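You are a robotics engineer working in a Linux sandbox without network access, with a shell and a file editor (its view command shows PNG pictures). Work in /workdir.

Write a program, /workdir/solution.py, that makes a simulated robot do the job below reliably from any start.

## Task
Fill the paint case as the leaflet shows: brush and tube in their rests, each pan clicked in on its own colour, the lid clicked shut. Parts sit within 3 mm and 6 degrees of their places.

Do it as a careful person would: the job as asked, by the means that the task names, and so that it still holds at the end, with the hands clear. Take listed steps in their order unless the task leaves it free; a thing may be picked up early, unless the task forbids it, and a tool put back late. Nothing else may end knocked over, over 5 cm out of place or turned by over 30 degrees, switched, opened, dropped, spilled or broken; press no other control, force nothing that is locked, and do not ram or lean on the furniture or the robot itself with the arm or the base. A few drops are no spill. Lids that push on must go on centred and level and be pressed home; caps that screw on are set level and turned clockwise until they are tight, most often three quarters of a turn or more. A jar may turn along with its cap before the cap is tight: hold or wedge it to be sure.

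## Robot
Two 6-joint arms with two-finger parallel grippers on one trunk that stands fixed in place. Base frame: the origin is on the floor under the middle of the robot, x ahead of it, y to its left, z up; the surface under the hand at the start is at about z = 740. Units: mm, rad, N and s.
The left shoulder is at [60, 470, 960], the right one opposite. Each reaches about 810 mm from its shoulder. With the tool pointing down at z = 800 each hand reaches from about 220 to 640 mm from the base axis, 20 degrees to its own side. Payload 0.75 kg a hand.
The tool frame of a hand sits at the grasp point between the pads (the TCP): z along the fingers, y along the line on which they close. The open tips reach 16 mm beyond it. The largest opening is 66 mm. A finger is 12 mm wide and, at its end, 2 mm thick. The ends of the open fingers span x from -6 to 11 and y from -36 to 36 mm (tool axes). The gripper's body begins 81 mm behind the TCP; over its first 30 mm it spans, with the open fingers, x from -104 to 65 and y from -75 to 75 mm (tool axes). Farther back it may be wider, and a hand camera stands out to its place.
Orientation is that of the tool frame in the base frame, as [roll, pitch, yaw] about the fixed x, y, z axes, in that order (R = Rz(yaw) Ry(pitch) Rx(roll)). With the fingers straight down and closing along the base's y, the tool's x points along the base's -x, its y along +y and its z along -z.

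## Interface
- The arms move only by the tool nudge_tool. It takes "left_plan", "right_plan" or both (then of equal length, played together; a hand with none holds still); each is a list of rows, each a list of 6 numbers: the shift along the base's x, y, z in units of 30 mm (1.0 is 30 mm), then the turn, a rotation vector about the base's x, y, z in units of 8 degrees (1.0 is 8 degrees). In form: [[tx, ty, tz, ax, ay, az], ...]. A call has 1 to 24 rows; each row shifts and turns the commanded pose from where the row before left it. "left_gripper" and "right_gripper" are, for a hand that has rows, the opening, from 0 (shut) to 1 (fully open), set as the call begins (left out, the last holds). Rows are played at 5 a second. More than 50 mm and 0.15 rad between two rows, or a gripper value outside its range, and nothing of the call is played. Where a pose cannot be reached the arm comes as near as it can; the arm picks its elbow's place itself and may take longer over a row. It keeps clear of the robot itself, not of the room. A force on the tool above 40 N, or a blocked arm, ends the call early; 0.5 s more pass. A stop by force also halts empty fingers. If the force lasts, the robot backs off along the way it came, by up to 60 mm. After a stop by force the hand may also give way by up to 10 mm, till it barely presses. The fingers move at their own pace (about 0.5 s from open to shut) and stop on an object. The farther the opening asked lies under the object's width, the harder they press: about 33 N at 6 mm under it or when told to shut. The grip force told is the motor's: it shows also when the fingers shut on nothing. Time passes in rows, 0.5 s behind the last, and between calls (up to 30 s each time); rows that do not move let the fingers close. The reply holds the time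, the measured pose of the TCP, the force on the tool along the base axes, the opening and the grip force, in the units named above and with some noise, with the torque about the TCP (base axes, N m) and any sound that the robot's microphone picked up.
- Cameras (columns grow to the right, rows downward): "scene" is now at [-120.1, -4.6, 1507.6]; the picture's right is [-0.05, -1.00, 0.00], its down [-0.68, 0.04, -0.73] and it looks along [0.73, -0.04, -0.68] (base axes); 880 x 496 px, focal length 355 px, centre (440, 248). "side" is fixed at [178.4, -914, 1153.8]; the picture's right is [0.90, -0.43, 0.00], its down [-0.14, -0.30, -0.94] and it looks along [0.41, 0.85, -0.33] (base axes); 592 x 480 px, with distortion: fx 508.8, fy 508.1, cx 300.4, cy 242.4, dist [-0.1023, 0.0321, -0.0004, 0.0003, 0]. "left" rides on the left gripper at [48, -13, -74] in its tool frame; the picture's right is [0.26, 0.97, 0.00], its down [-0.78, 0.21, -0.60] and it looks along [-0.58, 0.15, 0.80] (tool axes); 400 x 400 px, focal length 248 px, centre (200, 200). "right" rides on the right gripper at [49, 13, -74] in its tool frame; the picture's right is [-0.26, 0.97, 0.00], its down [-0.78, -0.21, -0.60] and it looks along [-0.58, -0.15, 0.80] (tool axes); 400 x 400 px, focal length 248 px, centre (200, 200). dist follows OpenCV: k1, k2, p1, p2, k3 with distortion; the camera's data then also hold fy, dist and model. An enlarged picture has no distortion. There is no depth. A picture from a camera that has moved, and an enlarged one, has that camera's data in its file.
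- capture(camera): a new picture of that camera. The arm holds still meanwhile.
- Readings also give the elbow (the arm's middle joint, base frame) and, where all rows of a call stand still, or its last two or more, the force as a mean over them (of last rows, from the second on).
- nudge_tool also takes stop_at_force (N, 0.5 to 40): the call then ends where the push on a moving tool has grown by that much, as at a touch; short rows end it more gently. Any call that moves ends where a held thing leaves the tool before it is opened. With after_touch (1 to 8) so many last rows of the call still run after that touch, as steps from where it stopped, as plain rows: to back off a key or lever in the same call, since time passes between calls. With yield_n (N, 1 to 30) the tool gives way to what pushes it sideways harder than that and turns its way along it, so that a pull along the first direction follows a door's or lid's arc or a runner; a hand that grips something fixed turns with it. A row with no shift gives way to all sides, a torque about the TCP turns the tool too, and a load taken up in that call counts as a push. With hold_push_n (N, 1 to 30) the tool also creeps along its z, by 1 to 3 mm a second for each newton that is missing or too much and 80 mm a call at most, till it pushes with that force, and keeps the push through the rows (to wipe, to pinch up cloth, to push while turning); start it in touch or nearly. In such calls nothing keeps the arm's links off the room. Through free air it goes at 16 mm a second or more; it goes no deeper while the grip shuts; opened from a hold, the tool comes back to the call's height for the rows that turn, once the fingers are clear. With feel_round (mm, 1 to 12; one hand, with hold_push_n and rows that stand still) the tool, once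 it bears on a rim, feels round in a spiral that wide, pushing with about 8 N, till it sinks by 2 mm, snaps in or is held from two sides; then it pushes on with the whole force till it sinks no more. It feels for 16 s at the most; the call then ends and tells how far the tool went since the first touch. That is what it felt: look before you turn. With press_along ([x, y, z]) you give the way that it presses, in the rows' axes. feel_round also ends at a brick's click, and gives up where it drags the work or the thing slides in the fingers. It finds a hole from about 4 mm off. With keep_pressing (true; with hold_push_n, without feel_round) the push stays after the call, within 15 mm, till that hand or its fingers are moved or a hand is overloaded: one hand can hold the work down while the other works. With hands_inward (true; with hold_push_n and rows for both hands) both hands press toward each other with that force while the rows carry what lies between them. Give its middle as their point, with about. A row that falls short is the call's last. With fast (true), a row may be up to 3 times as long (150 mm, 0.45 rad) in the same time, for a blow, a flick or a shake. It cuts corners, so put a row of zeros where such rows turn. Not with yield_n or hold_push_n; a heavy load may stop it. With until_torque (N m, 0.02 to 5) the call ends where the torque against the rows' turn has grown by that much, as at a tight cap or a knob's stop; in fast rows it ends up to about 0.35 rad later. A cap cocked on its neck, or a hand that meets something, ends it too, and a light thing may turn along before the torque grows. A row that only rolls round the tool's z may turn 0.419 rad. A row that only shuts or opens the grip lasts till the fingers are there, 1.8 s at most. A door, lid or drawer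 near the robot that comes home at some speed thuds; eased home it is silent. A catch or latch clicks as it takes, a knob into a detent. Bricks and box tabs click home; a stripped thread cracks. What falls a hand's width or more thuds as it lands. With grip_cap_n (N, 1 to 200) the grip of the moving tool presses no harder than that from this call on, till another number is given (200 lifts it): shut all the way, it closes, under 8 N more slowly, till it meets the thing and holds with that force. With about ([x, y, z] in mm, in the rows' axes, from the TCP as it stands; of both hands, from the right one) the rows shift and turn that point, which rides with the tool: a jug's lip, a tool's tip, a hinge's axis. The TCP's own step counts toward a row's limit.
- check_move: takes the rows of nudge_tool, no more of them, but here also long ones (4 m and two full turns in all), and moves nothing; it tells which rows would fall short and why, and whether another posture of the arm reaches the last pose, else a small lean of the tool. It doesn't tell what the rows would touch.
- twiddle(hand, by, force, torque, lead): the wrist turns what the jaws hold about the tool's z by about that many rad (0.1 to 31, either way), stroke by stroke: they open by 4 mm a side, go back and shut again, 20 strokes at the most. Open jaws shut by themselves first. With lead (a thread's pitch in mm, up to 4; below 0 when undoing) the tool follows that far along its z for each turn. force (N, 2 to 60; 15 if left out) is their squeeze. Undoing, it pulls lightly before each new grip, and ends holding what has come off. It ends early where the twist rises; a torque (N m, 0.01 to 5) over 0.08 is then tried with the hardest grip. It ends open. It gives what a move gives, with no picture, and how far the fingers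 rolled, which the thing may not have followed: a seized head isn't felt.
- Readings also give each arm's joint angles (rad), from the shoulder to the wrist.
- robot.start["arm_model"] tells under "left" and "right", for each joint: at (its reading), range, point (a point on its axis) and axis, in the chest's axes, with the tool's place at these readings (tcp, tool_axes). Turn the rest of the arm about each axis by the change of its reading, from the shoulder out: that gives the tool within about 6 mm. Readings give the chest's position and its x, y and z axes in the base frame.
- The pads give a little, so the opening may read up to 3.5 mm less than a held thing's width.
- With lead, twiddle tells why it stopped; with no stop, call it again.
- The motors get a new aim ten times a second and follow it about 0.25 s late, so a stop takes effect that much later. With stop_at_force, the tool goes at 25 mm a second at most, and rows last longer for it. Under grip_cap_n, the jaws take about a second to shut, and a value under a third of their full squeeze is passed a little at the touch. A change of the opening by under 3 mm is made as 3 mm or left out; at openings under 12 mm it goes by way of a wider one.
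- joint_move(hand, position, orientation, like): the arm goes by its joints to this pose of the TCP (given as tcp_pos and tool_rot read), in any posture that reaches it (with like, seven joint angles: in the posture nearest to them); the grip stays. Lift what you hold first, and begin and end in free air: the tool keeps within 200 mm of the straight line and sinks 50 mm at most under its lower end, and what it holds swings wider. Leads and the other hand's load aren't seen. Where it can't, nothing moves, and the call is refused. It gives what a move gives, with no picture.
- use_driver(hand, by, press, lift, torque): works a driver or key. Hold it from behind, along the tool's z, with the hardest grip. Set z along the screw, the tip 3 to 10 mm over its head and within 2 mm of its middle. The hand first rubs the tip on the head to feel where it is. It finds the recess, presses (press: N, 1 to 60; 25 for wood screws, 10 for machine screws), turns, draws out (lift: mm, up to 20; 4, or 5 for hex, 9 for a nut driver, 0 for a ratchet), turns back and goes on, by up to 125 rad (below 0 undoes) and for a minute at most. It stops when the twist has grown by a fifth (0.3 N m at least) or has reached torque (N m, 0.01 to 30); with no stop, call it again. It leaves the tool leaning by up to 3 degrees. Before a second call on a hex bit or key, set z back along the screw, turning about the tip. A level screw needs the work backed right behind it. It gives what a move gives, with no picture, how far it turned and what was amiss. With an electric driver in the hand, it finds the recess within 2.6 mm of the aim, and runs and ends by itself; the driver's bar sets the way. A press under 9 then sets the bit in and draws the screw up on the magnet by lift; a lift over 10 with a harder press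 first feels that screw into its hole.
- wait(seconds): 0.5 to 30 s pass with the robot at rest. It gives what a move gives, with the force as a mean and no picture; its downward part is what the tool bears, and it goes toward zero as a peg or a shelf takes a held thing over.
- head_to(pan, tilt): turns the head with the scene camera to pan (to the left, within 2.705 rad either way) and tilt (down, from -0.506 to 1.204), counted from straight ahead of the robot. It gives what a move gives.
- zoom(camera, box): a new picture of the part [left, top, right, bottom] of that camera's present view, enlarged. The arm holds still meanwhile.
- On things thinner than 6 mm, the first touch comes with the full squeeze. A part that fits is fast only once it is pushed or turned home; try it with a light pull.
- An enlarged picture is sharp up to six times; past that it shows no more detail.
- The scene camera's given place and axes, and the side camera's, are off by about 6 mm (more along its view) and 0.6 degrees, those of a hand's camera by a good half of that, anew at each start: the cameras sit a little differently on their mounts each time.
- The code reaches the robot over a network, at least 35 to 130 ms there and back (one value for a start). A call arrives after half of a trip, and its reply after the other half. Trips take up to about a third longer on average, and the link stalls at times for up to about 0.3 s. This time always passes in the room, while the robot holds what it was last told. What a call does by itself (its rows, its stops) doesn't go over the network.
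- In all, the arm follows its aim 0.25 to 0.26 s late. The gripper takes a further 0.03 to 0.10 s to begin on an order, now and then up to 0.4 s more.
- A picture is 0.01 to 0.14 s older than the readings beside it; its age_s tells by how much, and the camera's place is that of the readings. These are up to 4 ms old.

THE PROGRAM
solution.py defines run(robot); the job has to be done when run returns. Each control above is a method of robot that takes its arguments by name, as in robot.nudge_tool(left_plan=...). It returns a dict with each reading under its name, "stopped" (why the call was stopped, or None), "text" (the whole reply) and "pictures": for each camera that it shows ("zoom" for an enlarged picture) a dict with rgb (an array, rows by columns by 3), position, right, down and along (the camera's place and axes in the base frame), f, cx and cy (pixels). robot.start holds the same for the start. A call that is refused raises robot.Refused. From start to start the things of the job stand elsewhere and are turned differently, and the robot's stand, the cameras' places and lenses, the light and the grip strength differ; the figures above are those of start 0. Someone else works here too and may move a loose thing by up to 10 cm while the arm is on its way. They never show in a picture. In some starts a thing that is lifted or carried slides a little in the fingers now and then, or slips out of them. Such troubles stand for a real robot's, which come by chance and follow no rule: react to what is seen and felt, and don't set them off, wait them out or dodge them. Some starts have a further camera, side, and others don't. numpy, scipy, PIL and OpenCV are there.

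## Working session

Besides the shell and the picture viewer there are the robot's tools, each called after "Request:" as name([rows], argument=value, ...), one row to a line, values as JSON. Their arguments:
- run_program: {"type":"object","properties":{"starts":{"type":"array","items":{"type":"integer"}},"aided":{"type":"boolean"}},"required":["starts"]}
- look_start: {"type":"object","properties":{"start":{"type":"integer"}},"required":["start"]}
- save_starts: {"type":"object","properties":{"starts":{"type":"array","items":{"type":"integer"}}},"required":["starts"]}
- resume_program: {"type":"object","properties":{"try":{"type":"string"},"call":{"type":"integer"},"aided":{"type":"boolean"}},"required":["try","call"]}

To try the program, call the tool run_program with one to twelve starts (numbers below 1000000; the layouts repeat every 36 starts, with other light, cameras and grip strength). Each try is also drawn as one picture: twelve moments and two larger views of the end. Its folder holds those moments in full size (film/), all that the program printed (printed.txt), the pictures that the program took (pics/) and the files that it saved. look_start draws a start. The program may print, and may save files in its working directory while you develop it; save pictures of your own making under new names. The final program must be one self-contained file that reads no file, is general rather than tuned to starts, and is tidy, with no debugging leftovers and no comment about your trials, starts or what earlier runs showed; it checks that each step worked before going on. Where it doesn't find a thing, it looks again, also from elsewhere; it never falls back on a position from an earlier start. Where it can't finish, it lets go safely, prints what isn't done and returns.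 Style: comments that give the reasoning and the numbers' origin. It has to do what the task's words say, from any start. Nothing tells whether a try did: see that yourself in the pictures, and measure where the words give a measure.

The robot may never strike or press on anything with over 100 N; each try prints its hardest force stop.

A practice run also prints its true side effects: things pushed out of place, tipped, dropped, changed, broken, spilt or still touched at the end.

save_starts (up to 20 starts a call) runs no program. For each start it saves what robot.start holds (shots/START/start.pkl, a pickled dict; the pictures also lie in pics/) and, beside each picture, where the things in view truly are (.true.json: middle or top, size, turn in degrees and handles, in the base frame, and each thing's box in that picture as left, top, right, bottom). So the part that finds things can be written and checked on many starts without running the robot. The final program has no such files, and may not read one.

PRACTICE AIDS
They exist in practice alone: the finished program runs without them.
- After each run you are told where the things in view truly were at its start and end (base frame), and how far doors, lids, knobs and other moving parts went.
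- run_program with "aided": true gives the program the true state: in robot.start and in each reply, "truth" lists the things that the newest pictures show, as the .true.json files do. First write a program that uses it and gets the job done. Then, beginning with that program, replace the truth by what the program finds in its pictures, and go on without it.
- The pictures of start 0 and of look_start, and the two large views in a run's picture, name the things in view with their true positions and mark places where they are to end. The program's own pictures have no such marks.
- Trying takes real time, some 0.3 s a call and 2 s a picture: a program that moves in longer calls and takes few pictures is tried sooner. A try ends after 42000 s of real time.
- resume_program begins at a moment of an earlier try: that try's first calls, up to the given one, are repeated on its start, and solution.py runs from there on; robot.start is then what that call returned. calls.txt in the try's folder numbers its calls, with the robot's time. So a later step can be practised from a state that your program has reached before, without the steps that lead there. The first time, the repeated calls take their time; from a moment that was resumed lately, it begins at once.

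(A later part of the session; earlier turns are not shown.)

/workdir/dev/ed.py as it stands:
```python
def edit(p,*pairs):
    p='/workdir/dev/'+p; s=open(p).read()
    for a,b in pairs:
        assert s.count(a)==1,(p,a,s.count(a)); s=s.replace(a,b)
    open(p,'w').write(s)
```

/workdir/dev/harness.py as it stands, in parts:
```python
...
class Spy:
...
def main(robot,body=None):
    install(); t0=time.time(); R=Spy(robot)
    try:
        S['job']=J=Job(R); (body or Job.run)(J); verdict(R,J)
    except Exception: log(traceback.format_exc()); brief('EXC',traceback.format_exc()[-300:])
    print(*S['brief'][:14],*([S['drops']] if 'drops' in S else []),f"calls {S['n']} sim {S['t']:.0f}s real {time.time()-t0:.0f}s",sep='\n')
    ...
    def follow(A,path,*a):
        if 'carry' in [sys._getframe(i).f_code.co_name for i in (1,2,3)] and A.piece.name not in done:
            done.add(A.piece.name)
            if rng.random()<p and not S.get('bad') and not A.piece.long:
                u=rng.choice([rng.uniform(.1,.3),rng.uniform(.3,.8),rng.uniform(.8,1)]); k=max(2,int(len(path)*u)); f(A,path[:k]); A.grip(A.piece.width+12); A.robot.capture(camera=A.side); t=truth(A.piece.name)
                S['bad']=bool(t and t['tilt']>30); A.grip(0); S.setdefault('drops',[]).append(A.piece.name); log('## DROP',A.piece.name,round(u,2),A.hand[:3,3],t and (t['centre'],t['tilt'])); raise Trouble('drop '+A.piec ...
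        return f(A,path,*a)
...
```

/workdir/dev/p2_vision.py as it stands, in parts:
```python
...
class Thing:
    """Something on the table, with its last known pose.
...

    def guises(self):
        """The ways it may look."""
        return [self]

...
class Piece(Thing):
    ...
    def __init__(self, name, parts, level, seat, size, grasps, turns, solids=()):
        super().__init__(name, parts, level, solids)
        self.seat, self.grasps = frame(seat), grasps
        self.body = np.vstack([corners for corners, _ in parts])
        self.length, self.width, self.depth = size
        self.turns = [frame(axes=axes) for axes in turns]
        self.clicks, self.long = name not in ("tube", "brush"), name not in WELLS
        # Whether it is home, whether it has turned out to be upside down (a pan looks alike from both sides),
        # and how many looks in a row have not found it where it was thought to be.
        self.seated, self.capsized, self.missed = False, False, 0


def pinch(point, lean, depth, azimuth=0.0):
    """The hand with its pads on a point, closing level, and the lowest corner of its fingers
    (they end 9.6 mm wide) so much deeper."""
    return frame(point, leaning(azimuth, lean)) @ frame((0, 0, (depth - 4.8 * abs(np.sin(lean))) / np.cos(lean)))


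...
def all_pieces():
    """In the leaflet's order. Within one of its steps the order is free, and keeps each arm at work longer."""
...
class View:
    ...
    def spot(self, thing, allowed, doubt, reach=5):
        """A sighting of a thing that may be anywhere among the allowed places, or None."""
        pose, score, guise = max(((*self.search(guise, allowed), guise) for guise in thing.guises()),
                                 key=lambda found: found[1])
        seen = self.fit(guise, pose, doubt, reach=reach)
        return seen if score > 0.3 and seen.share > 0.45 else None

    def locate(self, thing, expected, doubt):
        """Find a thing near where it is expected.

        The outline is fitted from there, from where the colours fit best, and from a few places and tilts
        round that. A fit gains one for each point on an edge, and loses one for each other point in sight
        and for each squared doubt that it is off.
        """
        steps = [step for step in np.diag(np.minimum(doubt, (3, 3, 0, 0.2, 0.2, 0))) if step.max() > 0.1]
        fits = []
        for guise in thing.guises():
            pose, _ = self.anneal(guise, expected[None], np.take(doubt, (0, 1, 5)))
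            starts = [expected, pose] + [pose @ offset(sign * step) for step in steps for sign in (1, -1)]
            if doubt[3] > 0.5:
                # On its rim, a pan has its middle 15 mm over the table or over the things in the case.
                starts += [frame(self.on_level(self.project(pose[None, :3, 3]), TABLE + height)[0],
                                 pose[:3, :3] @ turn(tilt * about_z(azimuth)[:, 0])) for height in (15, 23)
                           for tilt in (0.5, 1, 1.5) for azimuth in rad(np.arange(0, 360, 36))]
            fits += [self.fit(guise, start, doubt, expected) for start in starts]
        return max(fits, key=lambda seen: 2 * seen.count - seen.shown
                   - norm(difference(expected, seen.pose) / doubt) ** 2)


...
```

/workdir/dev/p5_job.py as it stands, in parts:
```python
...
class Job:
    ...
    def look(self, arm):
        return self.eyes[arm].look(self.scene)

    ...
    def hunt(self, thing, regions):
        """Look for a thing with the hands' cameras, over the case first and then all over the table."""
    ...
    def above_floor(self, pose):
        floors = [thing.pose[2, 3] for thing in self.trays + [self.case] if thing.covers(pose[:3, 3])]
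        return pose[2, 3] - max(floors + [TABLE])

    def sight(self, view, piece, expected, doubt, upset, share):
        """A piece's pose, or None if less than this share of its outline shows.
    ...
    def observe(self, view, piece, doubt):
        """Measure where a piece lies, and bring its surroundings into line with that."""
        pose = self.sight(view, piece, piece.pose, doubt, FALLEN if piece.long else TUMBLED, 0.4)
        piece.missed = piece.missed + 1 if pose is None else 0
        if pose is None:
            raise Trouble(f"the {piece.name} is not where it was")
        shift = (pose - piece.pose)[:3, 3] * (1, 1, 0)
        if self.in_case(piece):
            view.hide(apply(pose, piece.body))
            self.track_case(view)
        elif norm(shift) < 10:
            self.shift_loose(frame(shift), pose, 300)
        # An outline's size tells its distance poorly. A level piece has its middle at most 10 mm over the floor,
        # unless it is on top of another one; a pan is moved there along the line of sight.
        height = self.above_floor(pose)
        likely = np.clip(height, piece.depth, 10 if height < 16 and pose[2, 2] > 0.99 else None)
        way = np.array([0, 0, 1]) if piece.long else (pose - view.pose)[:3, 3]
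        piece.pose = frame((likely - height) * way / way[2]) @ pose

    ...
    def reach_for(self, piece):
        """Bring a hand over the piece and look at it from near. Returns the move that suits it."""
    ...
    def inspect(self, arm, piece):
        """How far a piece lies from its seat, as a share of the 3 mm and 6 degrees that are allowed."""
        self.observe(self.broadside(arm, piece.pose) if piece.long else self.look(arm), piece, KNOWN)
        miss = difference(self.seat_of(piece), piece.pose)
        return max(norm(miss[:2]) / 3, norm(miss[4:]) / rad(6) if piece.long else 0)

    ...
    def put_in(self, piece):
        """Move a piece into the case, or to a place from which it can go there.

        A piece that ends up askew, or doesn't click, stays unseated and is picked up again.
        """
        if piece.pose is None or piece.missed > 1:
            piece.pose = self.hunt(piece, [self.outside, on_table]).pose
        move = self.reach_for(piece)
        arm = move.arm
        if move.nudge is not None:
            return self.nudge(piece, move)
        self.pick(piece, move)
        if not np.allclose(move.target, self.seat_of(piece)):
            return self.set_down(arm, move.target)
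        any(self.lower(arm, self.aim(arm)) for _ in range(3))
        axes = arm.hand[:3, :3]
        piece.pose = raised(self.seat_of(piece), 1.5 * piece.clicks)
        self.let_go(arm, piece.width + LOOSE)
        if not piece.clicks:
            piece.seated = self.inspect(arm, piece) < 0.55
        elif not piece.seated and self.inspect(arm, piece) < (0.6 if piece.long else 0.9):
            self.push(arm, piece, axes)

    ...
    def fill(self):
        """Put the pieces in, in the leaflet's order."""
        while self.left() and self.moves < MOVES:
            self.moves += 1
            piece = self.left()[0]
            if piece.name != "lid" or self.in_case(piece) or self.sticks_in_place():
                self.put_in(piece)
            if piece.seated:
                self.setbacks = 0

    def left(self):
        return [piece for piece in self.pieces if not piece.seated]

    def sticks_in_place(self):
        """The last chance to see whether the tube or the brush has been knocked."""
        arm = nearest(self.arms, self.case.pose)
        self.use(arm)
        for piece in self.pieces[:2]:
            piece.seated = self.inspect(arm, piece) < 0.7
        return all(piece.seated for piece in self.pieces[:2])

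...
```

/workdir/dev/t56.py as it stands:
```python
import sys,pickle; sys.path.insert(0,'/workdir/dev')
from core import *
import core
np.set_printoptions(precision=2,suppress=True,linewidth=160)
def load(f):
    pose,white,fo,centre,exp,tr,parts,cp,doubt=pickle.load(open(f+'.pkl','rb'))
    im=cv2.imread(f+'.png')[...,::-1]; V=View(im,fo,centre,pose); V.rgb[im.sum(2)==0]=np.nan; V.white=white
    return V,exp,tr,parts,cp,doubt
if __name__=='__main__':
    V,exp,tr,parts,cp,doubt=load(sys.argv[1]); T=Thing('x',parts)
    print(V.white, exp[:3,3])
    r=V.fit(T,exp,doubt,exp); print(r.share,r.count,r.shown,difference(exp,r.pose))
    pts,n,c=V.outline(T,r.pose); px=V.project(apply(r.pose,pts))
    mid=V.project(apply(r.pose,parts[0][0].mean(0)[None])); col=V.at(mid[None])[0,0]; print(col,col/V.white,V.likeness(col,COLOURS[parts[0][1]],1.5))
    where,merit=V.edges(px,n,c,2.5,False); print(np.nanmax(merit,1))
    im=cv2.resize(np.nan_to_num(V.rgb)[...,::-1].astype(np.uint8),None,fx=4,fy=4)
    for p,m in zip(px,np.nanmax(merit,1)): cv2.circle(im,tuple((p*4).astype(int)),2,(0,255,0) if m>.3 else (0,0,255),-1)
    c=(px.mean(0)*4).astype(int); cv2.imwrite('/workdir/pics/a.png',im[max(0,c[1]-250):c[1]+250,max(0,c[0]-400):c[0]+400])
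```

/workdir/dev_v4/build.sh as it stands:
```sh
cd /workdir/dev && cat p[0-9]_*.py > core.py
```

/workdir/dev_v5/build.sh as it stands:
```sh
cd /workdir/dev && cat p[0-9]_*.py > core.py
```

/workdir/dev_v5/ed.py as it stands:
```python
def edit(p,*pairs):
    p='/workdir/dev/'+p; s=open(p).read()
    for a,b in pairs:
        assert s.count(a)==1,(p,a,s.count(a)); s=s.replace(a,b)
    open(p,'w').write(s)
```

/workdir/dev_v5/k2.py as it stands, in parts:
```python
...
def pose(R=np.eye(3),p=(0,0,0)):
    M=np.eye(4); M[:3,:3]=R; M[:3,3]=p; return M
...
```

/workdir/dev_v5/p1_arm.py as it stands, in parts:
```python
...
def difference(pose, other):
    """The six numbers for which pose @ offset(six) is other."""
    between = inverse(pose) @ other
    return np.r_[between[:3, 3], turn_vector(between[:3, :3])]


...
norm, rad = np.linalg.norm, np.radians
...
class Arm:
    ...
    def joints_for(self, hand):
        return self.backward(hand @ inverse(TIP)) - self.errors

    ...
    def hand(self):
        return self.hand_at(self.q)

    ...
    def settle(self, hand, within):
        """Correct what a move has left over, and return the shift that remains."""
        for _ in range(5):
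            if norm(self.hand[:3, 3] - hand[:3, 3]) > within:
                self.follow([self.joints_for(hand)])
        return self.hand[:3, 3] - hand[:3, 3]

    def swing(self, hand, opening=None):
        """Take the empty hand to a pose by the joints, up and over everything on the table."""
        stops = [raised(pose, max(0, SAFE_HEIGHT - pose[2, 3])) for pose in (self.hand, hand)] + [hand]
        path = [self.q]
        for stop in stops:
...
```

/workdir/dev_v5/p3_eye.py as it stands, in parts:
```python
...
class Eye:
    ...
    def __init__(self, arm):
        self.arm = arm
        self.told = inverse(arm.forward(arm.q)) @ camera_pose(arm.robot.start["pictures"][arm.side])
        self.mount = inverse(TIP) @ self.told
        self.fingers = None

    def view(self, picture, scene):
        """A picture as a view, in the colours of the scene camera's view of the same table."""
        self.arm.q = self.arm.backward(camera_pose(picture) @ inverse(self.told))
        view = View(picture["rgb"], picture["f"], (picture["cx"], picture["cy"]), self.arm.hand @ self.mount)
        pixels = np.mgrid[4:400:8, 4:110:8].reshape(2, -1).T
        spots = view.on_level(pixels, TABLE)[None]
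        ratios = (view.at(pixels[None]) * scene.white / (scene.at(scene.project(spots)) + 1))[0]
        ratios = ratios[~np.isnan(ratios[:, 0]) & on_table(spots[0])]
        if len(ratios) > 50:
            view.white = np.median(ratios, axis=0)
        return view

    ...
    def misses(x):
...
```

```bash
cd /workdir/dev; python - <<'E'
from ed import edit
edit('p1_arm.py',('''        """Correct what a move has left over, and return the shift that remains."""
        for _ in range(5):
            if norm(self.hand[:3, 3] - hand[:3, 3]) > within:
                self.follow([self.joints_for(hand)])
''','''        """Correct what a move has left over, and return the shift that remains.

        About half of a miss is chance and half comes again, so the aim is shifted by a mean of the misses.
        """
        aimed = goal = self.joints_for(hand)
        for count in range(2, 7):
            if norm(self.hand[:3, 3] - hand[:3, 3]) > within:
                aimed = aimed + (goal - self.q) / count
                self.follow([aimed])
'''))
edit('p2_vision.py',('''    def guises(self):
        """The ways it may look."""
''','''    def guises(self, place_known):
        """The ways it may look."""
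'''),('''    def guises(self):
        """Once it is full''','''    def guises(self, place_known):
        """Once it is full'''),
('''        self.seated, self.capsized, self.missed = False, False, 0
''','''        self.seated, self.capsized, self.missed = False, False, 0

    def guises(self, place_known):
        """A sheen may pale the lid's handle as a veil would. In a wide search, a tray's wall could pass for that."""
        if self.name == "lid" and place_known:
            return [self, Thing(self.name, [(corners, "veiled " + colour) for corners, colour in self.parts])]
        return [self]
'''),
("for guise in thing.guises()),","for guise in thing.guises(False)),"),
("for guise in thing.guises():","for guise in thing.guises(True):"))
edit('p3_eye.py',("        self.fingers = None\n","        self.fingers, self.casts = None, []\n"),
('''            view.white = np.median(ratios, axis=0)
''','''            # The camera's brightness changes from picture to picture, but its colour cast stays.
            white = np.median(ratios, axis=0)
            self.casts.append(white / white.mean())
            view.white = white.mean() * np.median(self.casts, axis=0)
'''))
edit('p5_job.py',('''        # An outline's size tells its distance poorly. A level piece has its middle at most 10 mm over the floor,
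        # unless it is on top of another one; a pan is moved there along the line of sight.
        height = self.above_floor(pose)
        likely = np.clip(height, piece.depth, 10 if height < 16 and pose[2, 2] > 0.99 else None)
''','''        # An outline's size tells its distance poorly. No piece sinks into the floor, and a level one has its middle
        # at most 10 mm over it, unless it is on top of another one. A pan is moved there along the line of sight.
        height, least = self.above_floor(pose), piece.depth if piece.long else -min(piece.body @ pose[2, :3])
        likely = np.clip(height, least, 10 if height < 16 and pose[2, 2] > 0.99 else None)
'''),
('''        if piece.pose is None or piece.missed > 1:
            piece.pose = self.hunt(piece, [self.outside, on_table]).pose
        move = self.reach_for(piece)
''','''        move = self.reach_for(piece)
'''),
('''            piece = self.left()[0]
''','''            piece = self.left()[0]
            if piece.pose is None or piece.missed > 1:
                piece.pose = self.hunt(piece, [self.outside, on_table]).pose
'''),
('''            piece.seated = self.inspect(arm, piece) < 0.7
''','''            piece.seated = False
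            piece.seated = self.inspect(arm, piece) < 0.7
'''))
E
sh build.sh; python - <<'E'
import sys; sys.path.insert(0,'/workdir/dev')
from t56 import *
V,exp,tr,parts,cp,doubt=load('../runs/029_start72/ov/737_lid'); lid=all_pieces()[-1]
for w in V.white, np.array([171,181,186.])*V.white.mean()/179.3:
    V.white=w; r=V.locate(lid,exp,doubt); print(r.share,r.count,difference(exp,r.pose))
E
cat > ../solution.py <<'E'
import sys; sys.path.insert(0,'/workdir/dev')
from harness import *
def run(robot): main(robot)
E
```

```text
0.7054263565891473 91 [ 0.48  0.24 -0.6   0.   -0.    0.01]
0.7596899224806202 98 [ 0.5   0.48 -0.76 -0.   -0.   -0.  ]
```

```bash
cd /workdir/dev; python - <<'E'
from ed import edit
edit('p5_job.py',('''            piece.seated = False
            piece.seated = self''','''            # It stays loose if the look doesn't find it at all.
            piece.seated = False
            piece.seated = self'''))
E
sh build.sh
```

```text
(no output)
```

Request:
run_program(starts=[73,74,75,76,77,78,79,80,81,82], aided=true)

```text
start 73: the program ran to its end; ended at 1093 s after 613 calls; force stops 0; side effects: none; picture: runs/030_start73/film.png
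truly, at the start (base frame, mm): paint case middle [529.0, 85.0, 747.0], turned -14.0 degrees; short brush middle [700.0, 396.0, 754.0], turned -90.0 degrees; paint tube middle [640.0, 373.0, 751.0], turned -174.0 degrees; teal paint pan middle [500.0, 425.0, 751.0], turned 90.0 degrees; red paint pan middle [511.0, 298.0, 751.0], turned 57.0 degrees; black paint pan middle [565.0, 356.0, 751.0], turned 172.0 degrees; yellow paint pan middle [565.0, 425.0, 751.0], turned 90.0 degrees; purple paint pan middle [574.0, 300.0, 751.0], turned 95.0 degrees; white paint pan middle [623.0, 266.0, 751.0], turned 114.0 degrees; green paint pan middle [630.0, 425.0, 751.0], turned 90.0 degrees; pink paint pan middle [562.0, 244.0, 751.0], turned -68.0 degrees; blue paint pan middle [509.0, -175.0, 751.0], turned -145.0 degrees; brown paint pan middle [585.0, -182.0, 751.0], turned 14.0 degrees; orange paint pan middle [629.0, -142.0, 751.0], turned 93.0 degrees; grey paint pan middle [695.0, -139.0, 751.0], turned 93.0 degrees; case lid middle [604.0, -281.0, 762.0], turned 3.0 degrees
truly, at the end (base frame, mm): paint case middle [359.0, 6.0, 747.0], turned 75.0 degrees; short brush middle [349.0, -31.0, 755.0], turned 75.0 degrees; paint tube middle [381.0, 88.0, 755.0], turned 75.0 degrees; teal paint pan middle [369.0, -95.0, 753.0], turned 15.0 degrees; red paint pan middle [319.0, -3.0, 753.0], turned 5.0 degrees; black paint pan middle [399.0, 15.0, 753.0], turned 113.0 degrees; yellow paint pan middle [300.0, -76.0, 753.0], turned 23.0 degrees; purple paint pan middle [339.0, 71.0, 753.0], turned 58.0 degrees; white paint pan middle [418.0, 89.0, 753.0], turned 79.0 degrees; green paint pan middle [379.0, -58.0, 753.0], turned 36.0 degrees; pink paint pan middle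 [329.0, 34.0, 753.0], turned -110.0 degrees; blue paint pan middle [349.0, 107.0, 753.0], turned -121.0 degrees; brown paint pan middle [389.0, -21.0, 753.0], turned 30.0 degrees; orange paint pan middle [309.0, -39.0, 753.0], turned 123.0 degrees; grey paint pan middle [409.0, 52.0, 753.0], turned 138.0 degrees; case lid middle [359.0, 6.0, 765.0], turned 75.0 degrees
VERDICT ok ['tube [ 1.6 -0.   0. ] 0', 'brush [0.7 0.1 0. ] 0']
29 Setback: the case is not where it was.
512 Setback: the case is not where it was.
612 The case is filled and shut.
calls 613 sim 1093s real 1109s

start 74: the program ran to its end; ended at 909 s after 509 calls; force stops 0; side effects: none; picture: runs/030_start74/film.png
truly, at the start (base frame, mm): paint case middle [491.0, -130.0, 747.0], turned 36.0 degrees; short brush middle [631.0, 207.0, 754.0], turned -92.0 degrees; paint tube middle [573.0, 84.0, 751.0], turned -67.0 degrees; teal paint pan middle [433.0, 244.0, 751.0], turned 88.0 degrees; red paint pan middle [485.0, 194.0, 751.0], turned 116.0 degrees; black paint pan middle [426.0, 94.0, 751.0], turned 88.0 degrees; yellow paint pan middle [498.0, 242.0, 751.0], turned 88.0 degrees; purple paint pan middle [482.0, 143.0, 751.0], turned -87.0 degrees; white paint pan middle [491.0, 92.0, 751.0], turned 88.0 degrees; green paint pan middle [563.0, 239.0, 751.0], turned 88.0 degrees; pink paint pan middle [586.0, 176.0, 751.0], turned -27.0 degrees; blue paint pan middle [440.0, -358.0, 751.0], turned 95.0 degrees; brown paint pan middle [497.0, -375.0, 751.0], turned -87.0 degrees; orange paint pan middle [571.0, -346.0, 751.0], turned 95.0 degrees; grey paint pan middle [644.0, -326.0, 751.0], turned -140.0 degrees; case lid middle [550.0, -486.0, 762.0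], turned 5.0 degrees
truly, at the end (base frame, mm): paint case middle [370.0, -51.0, 747.0], turned -5.0 degrees; short brush middle [331.0, -47.0, 755.0], turned -5.0 degrees; paint tube middle [453.0, -57.0, 755.0], turned -5.0 degrees; teal paint pan middle [273.0, -79.0, 753.0], turned 116.0 degrees; red paint pan middle [354.0, -13.0, 753.0], turned 93.0 degrees; black paint pan middle [387.0, -88.0, 753.0], turned 95.0 degrees; yellow paint pan middle [279.0, -7.0, 753.0], turned 110.0 degrees; purple paint pan middle [430.0, -19.0, 753.0], turned -94.0 degrees; white paint pan middle [462.0, -94.0, 753.0], turned 164.0 degrees; green paint pan middle [311.0, -82.0, 753.0], turned 50.0 degrees; pink paint pan middle [392.0, -16.0, 753.0], turned -46.0 degrees; blue paint pan middle [468.0, -22.0, 753.0], turned 120.0 degrees; brown paint pan middle [349.0, -85.0, 753.0], turned -51.0 degrees; orange paint pan middle [317.0, -10.0, 753.0], turned 115.0 degrees; grey paint pan middle [424.0, -91.0, 753.0], turned -91.0 degrees; case lid middle [370.0, -51.0, 765.0], turned -5.0 degrees
VERDICT ok ['tube [-0.1  1.3  0. ] 0', 'brush [-0.2  0.6  0. ] 0']
38 Setback: the case is not where it was.
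508 The case is filled and shut.
calls 509 sim 909s real 858s

start 75: the program ran to its end; ended at 855 s after 472 calls; force stops 0; side effects: none; picture: runs/030_start75/film.png
truly, at the start (base frame, mm): paint case middle [476.0, -97.0, 747.0], turned 157.0 degrees; short brush middle [628.0, 238.0, 754.0], turned -99.0 degrees; paint tube middle [556.0, 201.0, 751.0], turned -180.0 degrees; teal paint pan middle [435.0, 298.0, 751.0], turned 81.0 degrees; red paint pan middle [424.0, 237.0, 751.0], turned -108.0 degrees; black paint pan middle [410.0, 181.0, 751.0], turned 122.0 degrees; yellow paint pan middle [499.0, 288.0, 751.0], turned 81.0 degrees; purple paint pan middle [488.0, 214.0, 751.0], turned 81.0 degrees; white paint pan middle [476.0, 140.0, 751.0], turned 81.0 degrees; green paint pan middle [564.0, 278.0, 751.0], turned 81.0 degrees; pink paint pan middle [551.0, 104.0, 751.0], turned 76.0 degrees; blue paint pan middle [459.0, -333.0, 751.0], turned 91.0 degrees; brown paint pan middle [540.0, -366.0, 751.0], turned 80.0 degrees; orange paint pan middle [558.0, -318.0, 751.0], turned -76.0 degrees; grey paint pan middle [645.0, -363.0, 751.0], turned -86.0 degrees; case lid middle [559.0, -469.0, 762.0], turned 1.0 degrees
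truly, at the end (base frame, mm): paint case middle [377.0, -2.0, 747.0], turned 169.0 degrees; short brush middle [414.0, -9.0, 755.0], turned 169.0 degrees; paint tube middle [295.0, 13.0, 755.0], turned 169.0 degrees; teal paint pan middle [477.0, 15.0, 753.0], turned 63.0 degrees; red paint pan middle [389.0, -41.0, 753.0], turned -136.0 degrees; black paint pan middle [365.0, 37.0, 753.0], turned 105.0 degrees; yellow paint pan middle [463.0, -55.0, 753.0], turned 30.0 degrees; purple paint pan middle [314.0, -27.0, 753.0], turned 56.0 degrees; white paint pan middle [290.0, 51.0, 753.0], turned 132.0 degrees; green paint pan middle [439.0, 22.0, 753.0], turned 61.0 degrees; pink paint pan middle [351.0, -34.0, 753.0], turned 45.0 degrees; blue paint pan middle [277.0, -20.0, 753.0], turned 162.0 degrees; brown paint pan middle [402.0, 30.0, 753.0], turned 114.0 degrees; orange paint pan middle [426.0, -48.0, 753.0], turned -49.0 degrees; grey paint pan middle [328.0, 44.0, 753.0], turned -38.0 degrees; case lid middle [377.0, -2.0, 765.0], turned -11.0 degrees
VERDICT ok ['tube [0.1 0.9 0. ] 0', 'brush [ 1.3 -0.2  0. ] 0']
25 Setback: the case is not where it was.
471 The case is filled and shut.
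calls 472 sim 855s real 826s

start 76: the program ran to its end; ended at 1257 s after 653 calls; force stops 0; side effects: none; picture: runs/030_start76/film.png
truly, at the start (base frame, mm): paint case middle [473.0, -44.0, 747.0], turned -179.0 degrees; short brush middle [643.0, 299.0, 754.0], turned -89.0 degrees; paint tube middle [516.0, 127.0, 751.0], turned 0.0 degrees; teal paint pan middle [443.0, 324.0, 751.0], turned 91.0 degrees; red paint pan middle [445.0, 249.0, 751.0], turned 91.0 degrees; black paint pan middle [446.0, 174.0, 751.0], turned 91.0 degrees; yellow paint pan middle [508.0, 325.0, 751.0], turned 91.0 degrees; purple paint pan middle [510.0, 250.0, 751.0], turned 91.0 degrees; white paint pan middle [532.0, 191.0, 751.0], turned 126.0 degrees; green paint pan middle [573.0, 327.0, 751.0], turned 91.0 degrees; pink paint pan middle [585.0, 188.0, 751.0], turned -75.0 degrees; blue paint pan middle [446.0, -266.0, 751.0], turned 89.0 degrees; brown paint pan middle [512.0, -267.0, 751.0], turned 89.0 degrees; orange paint pan middle [566.0, -288.0, 751.0], turned -18.0 degrees; grey paint pan middle [644.0, -271.0, 751.0], turned 89.0 degrees; case lid middle [541.0, -405.0, 762.0], turned -1.0 degrees
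truly, at the end (base frame, mm): paint case middle [388.0, 6.0, 747.0], turned -174.0 degrees; short brush middle [427.0, 11.0, 755.0], turned -174.0 degrees; paint tube middle [306.0, -3.0, 755.0], turned -174.0 degrees; teal paint pan middle [478.0, 53.0, 753.0], turned 75.0 degrees; red paint pan middle [411.0, -27.0, 753.0], turned 67.0 degrees; black paint pan middle [365.0, 40.0, 753.0], turned 89.0 degrees; yellow paint pan middle [487.0, -19.0, 753.0], turned 51.0 degrees; purple paint pan middle [335.0, -36.0, 753.0], turned 87.0 degrees; white paint pan middle [290.0, 32.0, 753.0], turned 125.0 degrees; green paint pan middle [441.0, 49.0, 753.0], turned 70.0 degrees; pink paint pan middle [373.0, -31.0, 753.0], turned -83.0 degrees; blue paint pan middle [298.0, -40.0, 753.0], turned 141.0 degrees; brown paint pan middle [403.0, 44.0, 753.0], turned 126.0 degrees; orange paint pan middle [449.0, -23.0, 753.0], turned 5.0 degrees; grey paint pan middle [327.0, 36.0, 753.0], turned 175.0 degrees; case lid middle [388.0, 6.0, 765.0], turned 6.0 degrees
VERDICT ok ['tube [-0.8  0.4  0. ] 0', 'brush [-0.3 -0.9  0. ] 0']
25 Setback: the case is not where it was.
428 Setback: the grey is not where it was.
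463 Setback: the right arm stopped: stopped in row 6 (right hand): the held thing left the tool; the commanded pose is now the measured one.
646 Setback: the case is not where it was.
652 The case is filled and shut.
calls 653 sim 1255s real 1260s

start 77: the program ran to its end; ended at 827 s after 467 calls; force stops 0; side effects: none; picture: runs/030_start77/film.png
truly, at the start (base frame, mm): paint case middle [511.0, -14.0, 747.0], turned -84.0 degrees; short brush middle [650.0, 346.0, 754.0], turned -90.0 degrees; paint tube middle [650.0, 215.0, 754.0], turned -90.0 degrees; teal paint pan middle [450.0, 375.0, 751.0], turned 90.0 degrees; red paint pan middle [490.0, 271.0, 751.0], turned 19.0 degrees; black paint pan middle [450.0, 225.0, 751.0], turned 90.0 degrees; yellow paint pan middle [515.0, 375.0, 751.0], turned 90.0 degrees; purple paint pan middle [549.0, 322.0, 751.0], turned 15.0 degrees; white paint pan middle [552.0, 263.0, 751.0], turned -88.0 degrees; green paint pan middle [580.0, 375.0, 751.0], turned 90.0 degrees; pink paint pan middle [566.0, 210.0, 751.0], turned -167.0 degrees; blue paint pan middle [446.0, -228.0, 751.0], turned 90.0 degrees; brown paint pan middle [512.0, -228.0, 751.0], turned 90.0 degrees; orange paint pan middle [578.0, -228.0, 751.0], turned 90.0 degrees; grey paint pan middle [635.0, -261.0, 751.0], turned 83.0 degrees; case lid middle [545.0, -365.0, 762.0], turned 0.0 degrees
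truly, at the end (base frame, mm): paint case middle [388.0, 10.0, 747.0], turned -164.0 degrees; short brush middle [426.0, 20.0, 755.0], turned -164.0 degrees; paint tube middle [308.0, -13.0, 755.0], turned -164.0 degrees; teal paint pan middle [469.0, 70.0, 753.0], turned 79.0 degrees; red paint pan middle [416.0, -20.0, 753.0], turned -2.0 degrees; black paint pan middle [360.0, 39.0, 753.0], turned 99.0 degrees; yellow paint pan middle [489.0, 1.0, 753.0], turned 53.0 degrees; purple paint pan middle [343.0, -41.0, 753.0], turned 1.0 degrees; white paint pan middle [287.0, 18.0, 753.0], turned -90.0 degrees; green paint pan middle [433.0, 60.0, 753.0], turned 49.0 degrees; pink paint pan middle [379.0, -30.0, 753.0], turned -158.0 degrees; blue paint pan middle [306.0, -51.0, 753.0], turned 125.0 degrees; brown paint pan middle [396.0, 49.0, 753.0], turned 125.0 degrees; orange paint pan middle [452.0, -9.0, 753.0], turned 121.0 degrees; grey paint pan middle [323.0, 29.0, 753.0], turned 124.0 degrees; case lid middle [388.0, 10.0, 765.0], turned 16.0 degrees
VERDICT ok ['tube [-0.1  0.1  0. ] 0', 'brush [-0.3  0.9  0. ] 0']
466 The case is filled and shut.
calls 467 sim 826s real 808s

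start 78: the program ran to its end; ended at 842 s after 479 calls; force stops 0; side effects: none; picture: runs/030_start78/film.png
truly, at the start (base frame, mm): paint case middle [568.0, -115.0, 747.0], turned -83.0 degrees; short brush middle [638.0, 251.0, 754.0], turned -91.0 degrees; paint tube middle [637.0, 120.0, 754.0], turned -91.0 degrees; teal paint pan middle [439.0, 283.0, 751.0], turned 89.0 degrees; red paint pan middle [598.0, 192.0, 751.0], turned -103.0 degrees; black paint pan middle [422.0, 149.0, 751.0], turned 124.0 degrees; yellow paint pan middle [504.0, 282.0, 751.0], turned 89.0 degrees; purple paint pan middle [455.0, 205.0, 751.0], turned 0.0 degrees; white paint pan middle [502.0, 132.0, 751.0], turned 89.0 degrees; green paint pan middle [569.0, 281.0, 751.0], turned 89.0 degrees; pink paint pan middle [589.0, 124.0, 751.0], turned 8.0 degrees; blue paint pan middle [446.0, -328.0, 751.0], turned 90.0 degrees; brown paint pan middle [498.0, -355.0, 751.0], turned -151.0 degrees; orange paint pan middle [578.0, -328.0, 751.0], turned 90.0 degrees; grey paint pan middle [644.0, -328.0, 751.0], turned 90.0 degrees; case lid middle [545.0, -465.0, 762.0], turned 0.0 degrees
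truly, at the end (base frame, mm): paint case middle [370.0, -14.0, 747.0], turned -13.0 degrees; short brush middle [332.0, -4.0, 755.0], turned -13.0 degrees; paint tube middle [450.0, -32.0, 755.0], turned -14.0 degrees; teal paint pan middle [269.0, -26.0, 753.0], turned 55.0 degrees; red paint pan middle [360.0, 26.0, 753.0], turned -132.0 degrees; black paint pan middle [380.0, -53.0, 753.0], turned 107.0 degrees; yellow paint pan middle [286.0, 44.0, 753.0], turned 38.0 degrees; purple paint pan middle [434.0, 8.0, 753.0], turned -23.0 degrees; white paint pan middle [454.0, -71.0, 753.0], turned 69.0 degrees; green paint pan middle [306.0, -35.0, 753.0], turned 40.0 degrees; pink paint pan middle [397.0, 17.0, 753.0], turned -11.0 degrees; blue paint pan middle [471.0, -1.0, 753.0], turned 101.0 degrees; brown paint pan middle [343.0, -44.0, 753.0], turned -126.0 degrees; orange paint pan middle [323.0, 35.0, 753.0], turned 114.0 degrees; grey paint pan middle [417.0, -62.0, 753.0], turned 133.0 degrees; case lid middle [370.0, -14.0, 765.0], turned -13.0 degrees
VERDICT ok ['tube [-1.3  0.5  0. ] -1', 'brush [-0.3  1.2  0. ] 0']
478 The case is filled and shut.
calls 479 sim 842s real 796s

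start 79: the program ran to its end; ended at 874 s after 500 calls; force stops 0; side effects: none; picture: runs/030_start79/film.png
truly, at the start (base frame, mm): paint case middle [475.0, 61.0, 747.0], turned -173.0 degrees; short brush middle [638.0, 401.0, 754.0], turned -87.0 degrees; paint tube middle [454.0, 255.0, 751.0], turned 46.0 degrees; teal paint pan middle [437.0, 421.0, 751.0], turned 93.0 degrees; red paint pan middle [471.0, 377.0, 751.0], turned -75.0 degrees; black paint pan middle [570.0, 272.0, 751.0], turned 25.0 degrees; yellow paint pan middle [502.0, 424.0, 751.0], turned 93.0 degrees; purple paint pan middle [523.0, 359.0, 751.0], turned -155.0 degrees; white paint pan middle [516.0, 299.0, 751.0], turned -165.0 degrees; green paint pan middle [567.0, 427.0, 751.0], turned 93.0 degrees; pink paint pan middle [600.0, 341.0, 751.0], turned 93.0 degrees; blue paint pan middle [447.0, -155.0, 751.0], turned 84.0 degrees; brown paint pan middle [513.0, -162.0, 751.0], turned 84.0 degrees; orange paint pan middle [567.0, -198.0, 751.0], turned -171.0 degrees; grey paint pan middle [644.0, -175.0, 751.0], turned 84.0 degrees; case lid middle [532.0, -301.0, 762.0], turned -6.0 degrees
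truly, at the end (base frame, mm): paint case middle [390.0, 9.0, 747.0], turned -143.0 degrees; short brush middle [421.0, 32.0, 755.0], turned -143.0 degrees; paint tube middle [324.0, -42.0, 755.0], turned -143.0 degrees; teal paint pan middle [444.0, 95.0, 753.0], turned 88.0 degrees; red paint pan middle [427.0, -9.0, 753.0], turned -110.0 degrees; black paint pan middle [353.0, 26.0, 753.0], turned 32.0 degrees; yellow paint pan middle [487.0, 38.0, 753.0], turned 56.0 degrees; purple paint pan middle [367.0, -55.0, 753.0], turned 124.0 degrees; white paint pan middle [293.0, -21.0, 753.0], turned -149.0 degrees; green paint pan middle [413.0, 72.0, 753.0], turned 47.0 degrees; pink paint pan middle [397.0, -32.0, 753.0], turned 7.0 degrees; blue paint pan middle [336.0, -78.0, 753.0], turned 115.0 degrees; brown paint pan middle [383.0, 49.0, 753.0], turned 105.0 degrees; orange paint pan middle [457.0, 15.0, 753.0], turned -147.0 degrees; grey paint pan middle [323.0, 3.0, 753.0], turned 90.0 degrees; case lid middle [390.0, 9.0, 765.0], turned 37.0 degrees
VERDICT ok ['tube [0.1 1.  0. ] 0', 'brush [0.4 0.3 0. ] 0']
499 The case is filled and shut.
calls 500 sim 874s real 853s

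start 80: the program ran to its end; ended at 965 s after 521 calls; force stops 0; side effects: none; picture: runs/030_start80/film.png
truly, at the start (base frame, mm): paint case middle [545.0, 34.0, 747.0], turned -24.0 degrees; short brush middle [640.0, 391.0, 754.0], turned -96.0 degrees; paint tube middle [604.0, 228.0, 751.0], turned -8.0 degrees; teal paint pan middle [444.0, 442.0, 751.0], turned 84.0 degrees; red paint pan middle [552.0, 275.0, 751.0], turned -150.0 degrees; black paint pan middle [427.0, 293.0, 751.0], turned 84.0 degrees; yellow paint pan middle [509.0, 435.0, 751.0], turned 84.0 degrees; purple paint pan middle [440.0, 350.0, 751.0], turned 44.0 degrees; white paint pan middle [492.0, 286.0, 751.0], turned 84.0 degrees; green paint pan middle [574.0, 428.0, 751.0], turned 84.0 degrees; pink paint pan middle [565.0, 353.0, 751.0], turned 84.0 degrees; blue paint pan middle [449.0, -163.0, 751.0], turned 87.0 degrees; brown paint pan middle [521.0, -154.0, 751.0], turned -4.0 degrees; orange paint pan middle [581.0, -169.0, 751.0], turned 87.0 degrees; grey paint pan middle [646.0, -172.0, 751.0], turned 87.0 degrees; case lid middle [542.0, -305.0, 762.0], turned -3.0 degrees
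truly, at the end (base frame, mm): paint case middle [364.0, 16.0, 747.0], turned 65.0 degrees; short brush middle [348.0, -20.0, 755.0], turned 65.0 degrees; paint tube middle [399.0, 90.0, 755.0], turned 65.0 degrees; teal paint pan middle [357.0, -85.0, 753.0], turned 35.0 degrees; red paint pan middle [323.0, 14.0, 753.0], turned 167.0 degrees; black paint pan middle [405.0, 18.0, 753.0], turned 34.0 degrees; yellow paint pan middle [292.0, -55.0, 753.0], turned 5.0 degrees; purple paint pan middle [355.0, 83.0, 753.0], turned -5.0 degrees; white paint pan middle [437.0, 87.0, 753.0], turned 36.0 degrees; green paint pan middle [373.0, -51.0, 753.0], turned 32.0 degrees; pink paint pan middle [339.0, 49.0, 753.0], turned 17.0 degrees; blue paint pan middle [371.0, 118.0, 753.0], turned 139.0 degrees; brown paint pan middle [389.0, -16.0, 753.0], turned 22.0 degrees; orange paint pan middle [307.0, -21.0, 753.0], turned 121.0 degrees; grey paint pan middle [421.0, 53.0, 753.0], turned 113.0 degrees; case lid middle [364.0, 16.0, 765.0], turned 65.0 degrees
VERDICT ok ['tube [-1.4 -0.4  0. ] 0', 'brush [-0.4 -0.7  0. ] 0']
475 Setback: the right arm stopped: stopped in row 7 (right hand): the held thing left the tool; the commanded pose is now the measured one.
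520 The case is filled and shut.
calls 521 sim 965s real 915s

start 81: the program ran to its end; ended at 867 s after 454 calls; force stops 0; side effects: none; picture: runs/030_start81/film.png
truly, at the start (base frame, mm): paint case middle [545.0, -63.0, 747.0], turned -45.0 degrees; short brush middle [630.0, 297.0, 754.0], turned -88.0 degrees; paint tube middle [468.0, 126.0, 751.0], turned 8.0 degrees; teal paint pan middle [429.0, 319.0, 751.0], turned 92.0 degrees; red paint pan middle [432.0, 244.0, 751.0], turned 92.0 degrees; black paint pan middle [434.0, 170.0, 751.0], turned 92.0 degrees; yellow paint pan middle [494.0, 322.0, 751.0], turned 92.0 degrees; purple paint pan middle [485.0, 218.0, 751.0], turned -160.0 degrees; white paint pan middle [548.0, 250.0, 751.0], turned -29.0 degrees; green paint pan middle [559.0, 324.0, 751.0], turned 92.0 degrees; pink paint pan middle [549.0, 172.0, 751.0], turned -35.0 degrees; blue paint pan middle [441.0, -281.0, 751.0], turned 88.0 degrees; brown paint pan middle [490.0, -283.0, 751.0], turned 125.0 degrees; orange paint pan middle [558.0, -290.0, 751.0], turned -124.0 degrees; grey paint pan middle [648.0, -315.0, 751.0], turned 118.0 degrees; case lid middle [536.0, -421.0, 762.0], turned -2.0 degrees
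truly, at the end (base frame, mm): paint case middle [378.0, -11.0, 747.0], turned 16.0 degrees; short brush middle [342.0, -21.0, 755.0], turned 16.0 degrees; paint tube middle [460.0, 12.0, 755.0], turned 16.0 degrees; teal paint pan middle [297.0, -71.0, 753.0], turned 94.0 degrees; red paint pan middle [350.0, 19.0, 753.0], turned 46.0 degrees; black paint pan middle [406.0, -40.0, 753.0], turned 105.0 degrees; yellow paint pan middle [277.0, -2.0, 753.0], turned 109.0 degrees; purple paint pan middle [424.0, 39.0, 753.0], turned -161.0 degrees; white paint pan middle [480.0, -20.0, 753.0], turned -43.0 degrees; green paint pan middle [333.0, -61.0, 753.0], turned 36.0 degrees; pink paint pan middle [387.0, 29.0, 753.0], turned -40.0 degrees; blue paint pan middle [460.0, 49.0, 753.0], turned 145.0 degrees; brown paint pan middle [370.0, -51.0, 753.0], turned 164.0 degrees; orange paint pan middle [314.0, 9.0, 753.0], turned -75.0 degrees; grey paint pan middle [443.0, -30.0, 753.0], turned 151.0 degrees; case lid middle [378.0, -11.0, 765.0], turned 16.0 degrees
VERDICT ok ['tube [ 1.9 -0.5  0. ] 0', 'brush [1.6 0.3 0. ] 0']
146 Setback: the orange is not where it was.
453 The case is filled and shut.
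calls 454 sim 867s real 811s

start 82: the program ran to its end; ended at 814 s after 465 calls; force stops 0; side effects: none; picture: runs/030_start82/film.png
truly, at the start (base frame, mm): paint case middle [548.0, -31.0, 747.0], turned -165.0 degrees; short brush middle [650.0, 346.0, 754.0], turned -90.0 degrees; paint tube middle [650.0, 215.0, 754.0], turned -90.0 degrees; teal paint pan middle [450.0, 375.0, 751.0], turned 90.0 degrees; red paint pan middle [456.0, 317.0, 751.0], turned -53.0 degrees; black paint pan middle [450.0, 225.0, 751.0], turned 90.0 degrees; yellow paint pan middle [515.0, 375.0, 751.0], turned 90.0 degrees; purple paint pan middle [519.0, 316.0, 751.0], turned 1.0 degrees; white paint pan middle [609.0, 325.0, 751.0], turned 130.0 degrees; green paint pan middle [580.0, 375.0, 751.0], turned 90.0 degrees; pink paint pan middle [579.0, 241.0, 751.0], turned -111.0 degrees; blue paint pan middle [446.0, -228.0, 751.0], turned 90.0 degrees; brown paint pan middle [501.0, -224.0, 751.0], turned 0.0 degrees; orange paint pan middle [578.0, -228.0, 751.0], turned 90.0 degrees; grey paint pan middle [644.0, -228.0, 751.0], turned 90.0 degrees; case lid middle [545.0, -365.0, 762.0], turned 0.0 degrees
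truly, at the end (base frame, mm): paint case middle [389.0, 0.0, 747.0], turned -144.0 degrees; short brush middle [421.0, 24.0, 755.0], turned -144.0 degrees; paint tube middle [322.0, -48.0, 755.0], turned -144.0 degrees; teal paint pan middle [445.0, 85.0, 753.0], turned 90.0 degrees; red paint pan middle [426.0, -18.0, 753.0], turned -89.0 degrees; black paint pan middle [353.0, 18.0, 753.0], turned 17.0 degrees; yellow paint pan middle [487.0, 27.0, 753.0], turned 61.0 degrees; purple paint pan middle [364.0, -62.0, 753.0], turned -73.0 degrees; white paint pan middle [291.0, -26.0, 753.0], turned 30.0 degrees; green paint pan middle [414.0, 63.0, 753.0], turned 46.0 degrees; pink paint pan middle [395.0, -40.0, 753.0], turned -92.0 degrees; blue paint pan middle [333.0, -85.0, 753.0], turned 134.0 degrees; brown paint pan middle [383.0, 41.0, 753.0], turned 28.0 degrees; orange paint pan middle [456.0, 5.0, 753.0], turned 122.0 degrees; grey paint pan middle [322.0, -4.0, 753.0], turned 132.0 degrees; case lid middle [389.0, 0.0, 765.0], turned 36.0 degrees
VERDICT ok ['tube [-0.9 -0.5  0. ] 0', 'brush [-1.  -0.6  0. ] 0']
464 The case is filled and shut.
calls 465 sim 814s real 772s
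```

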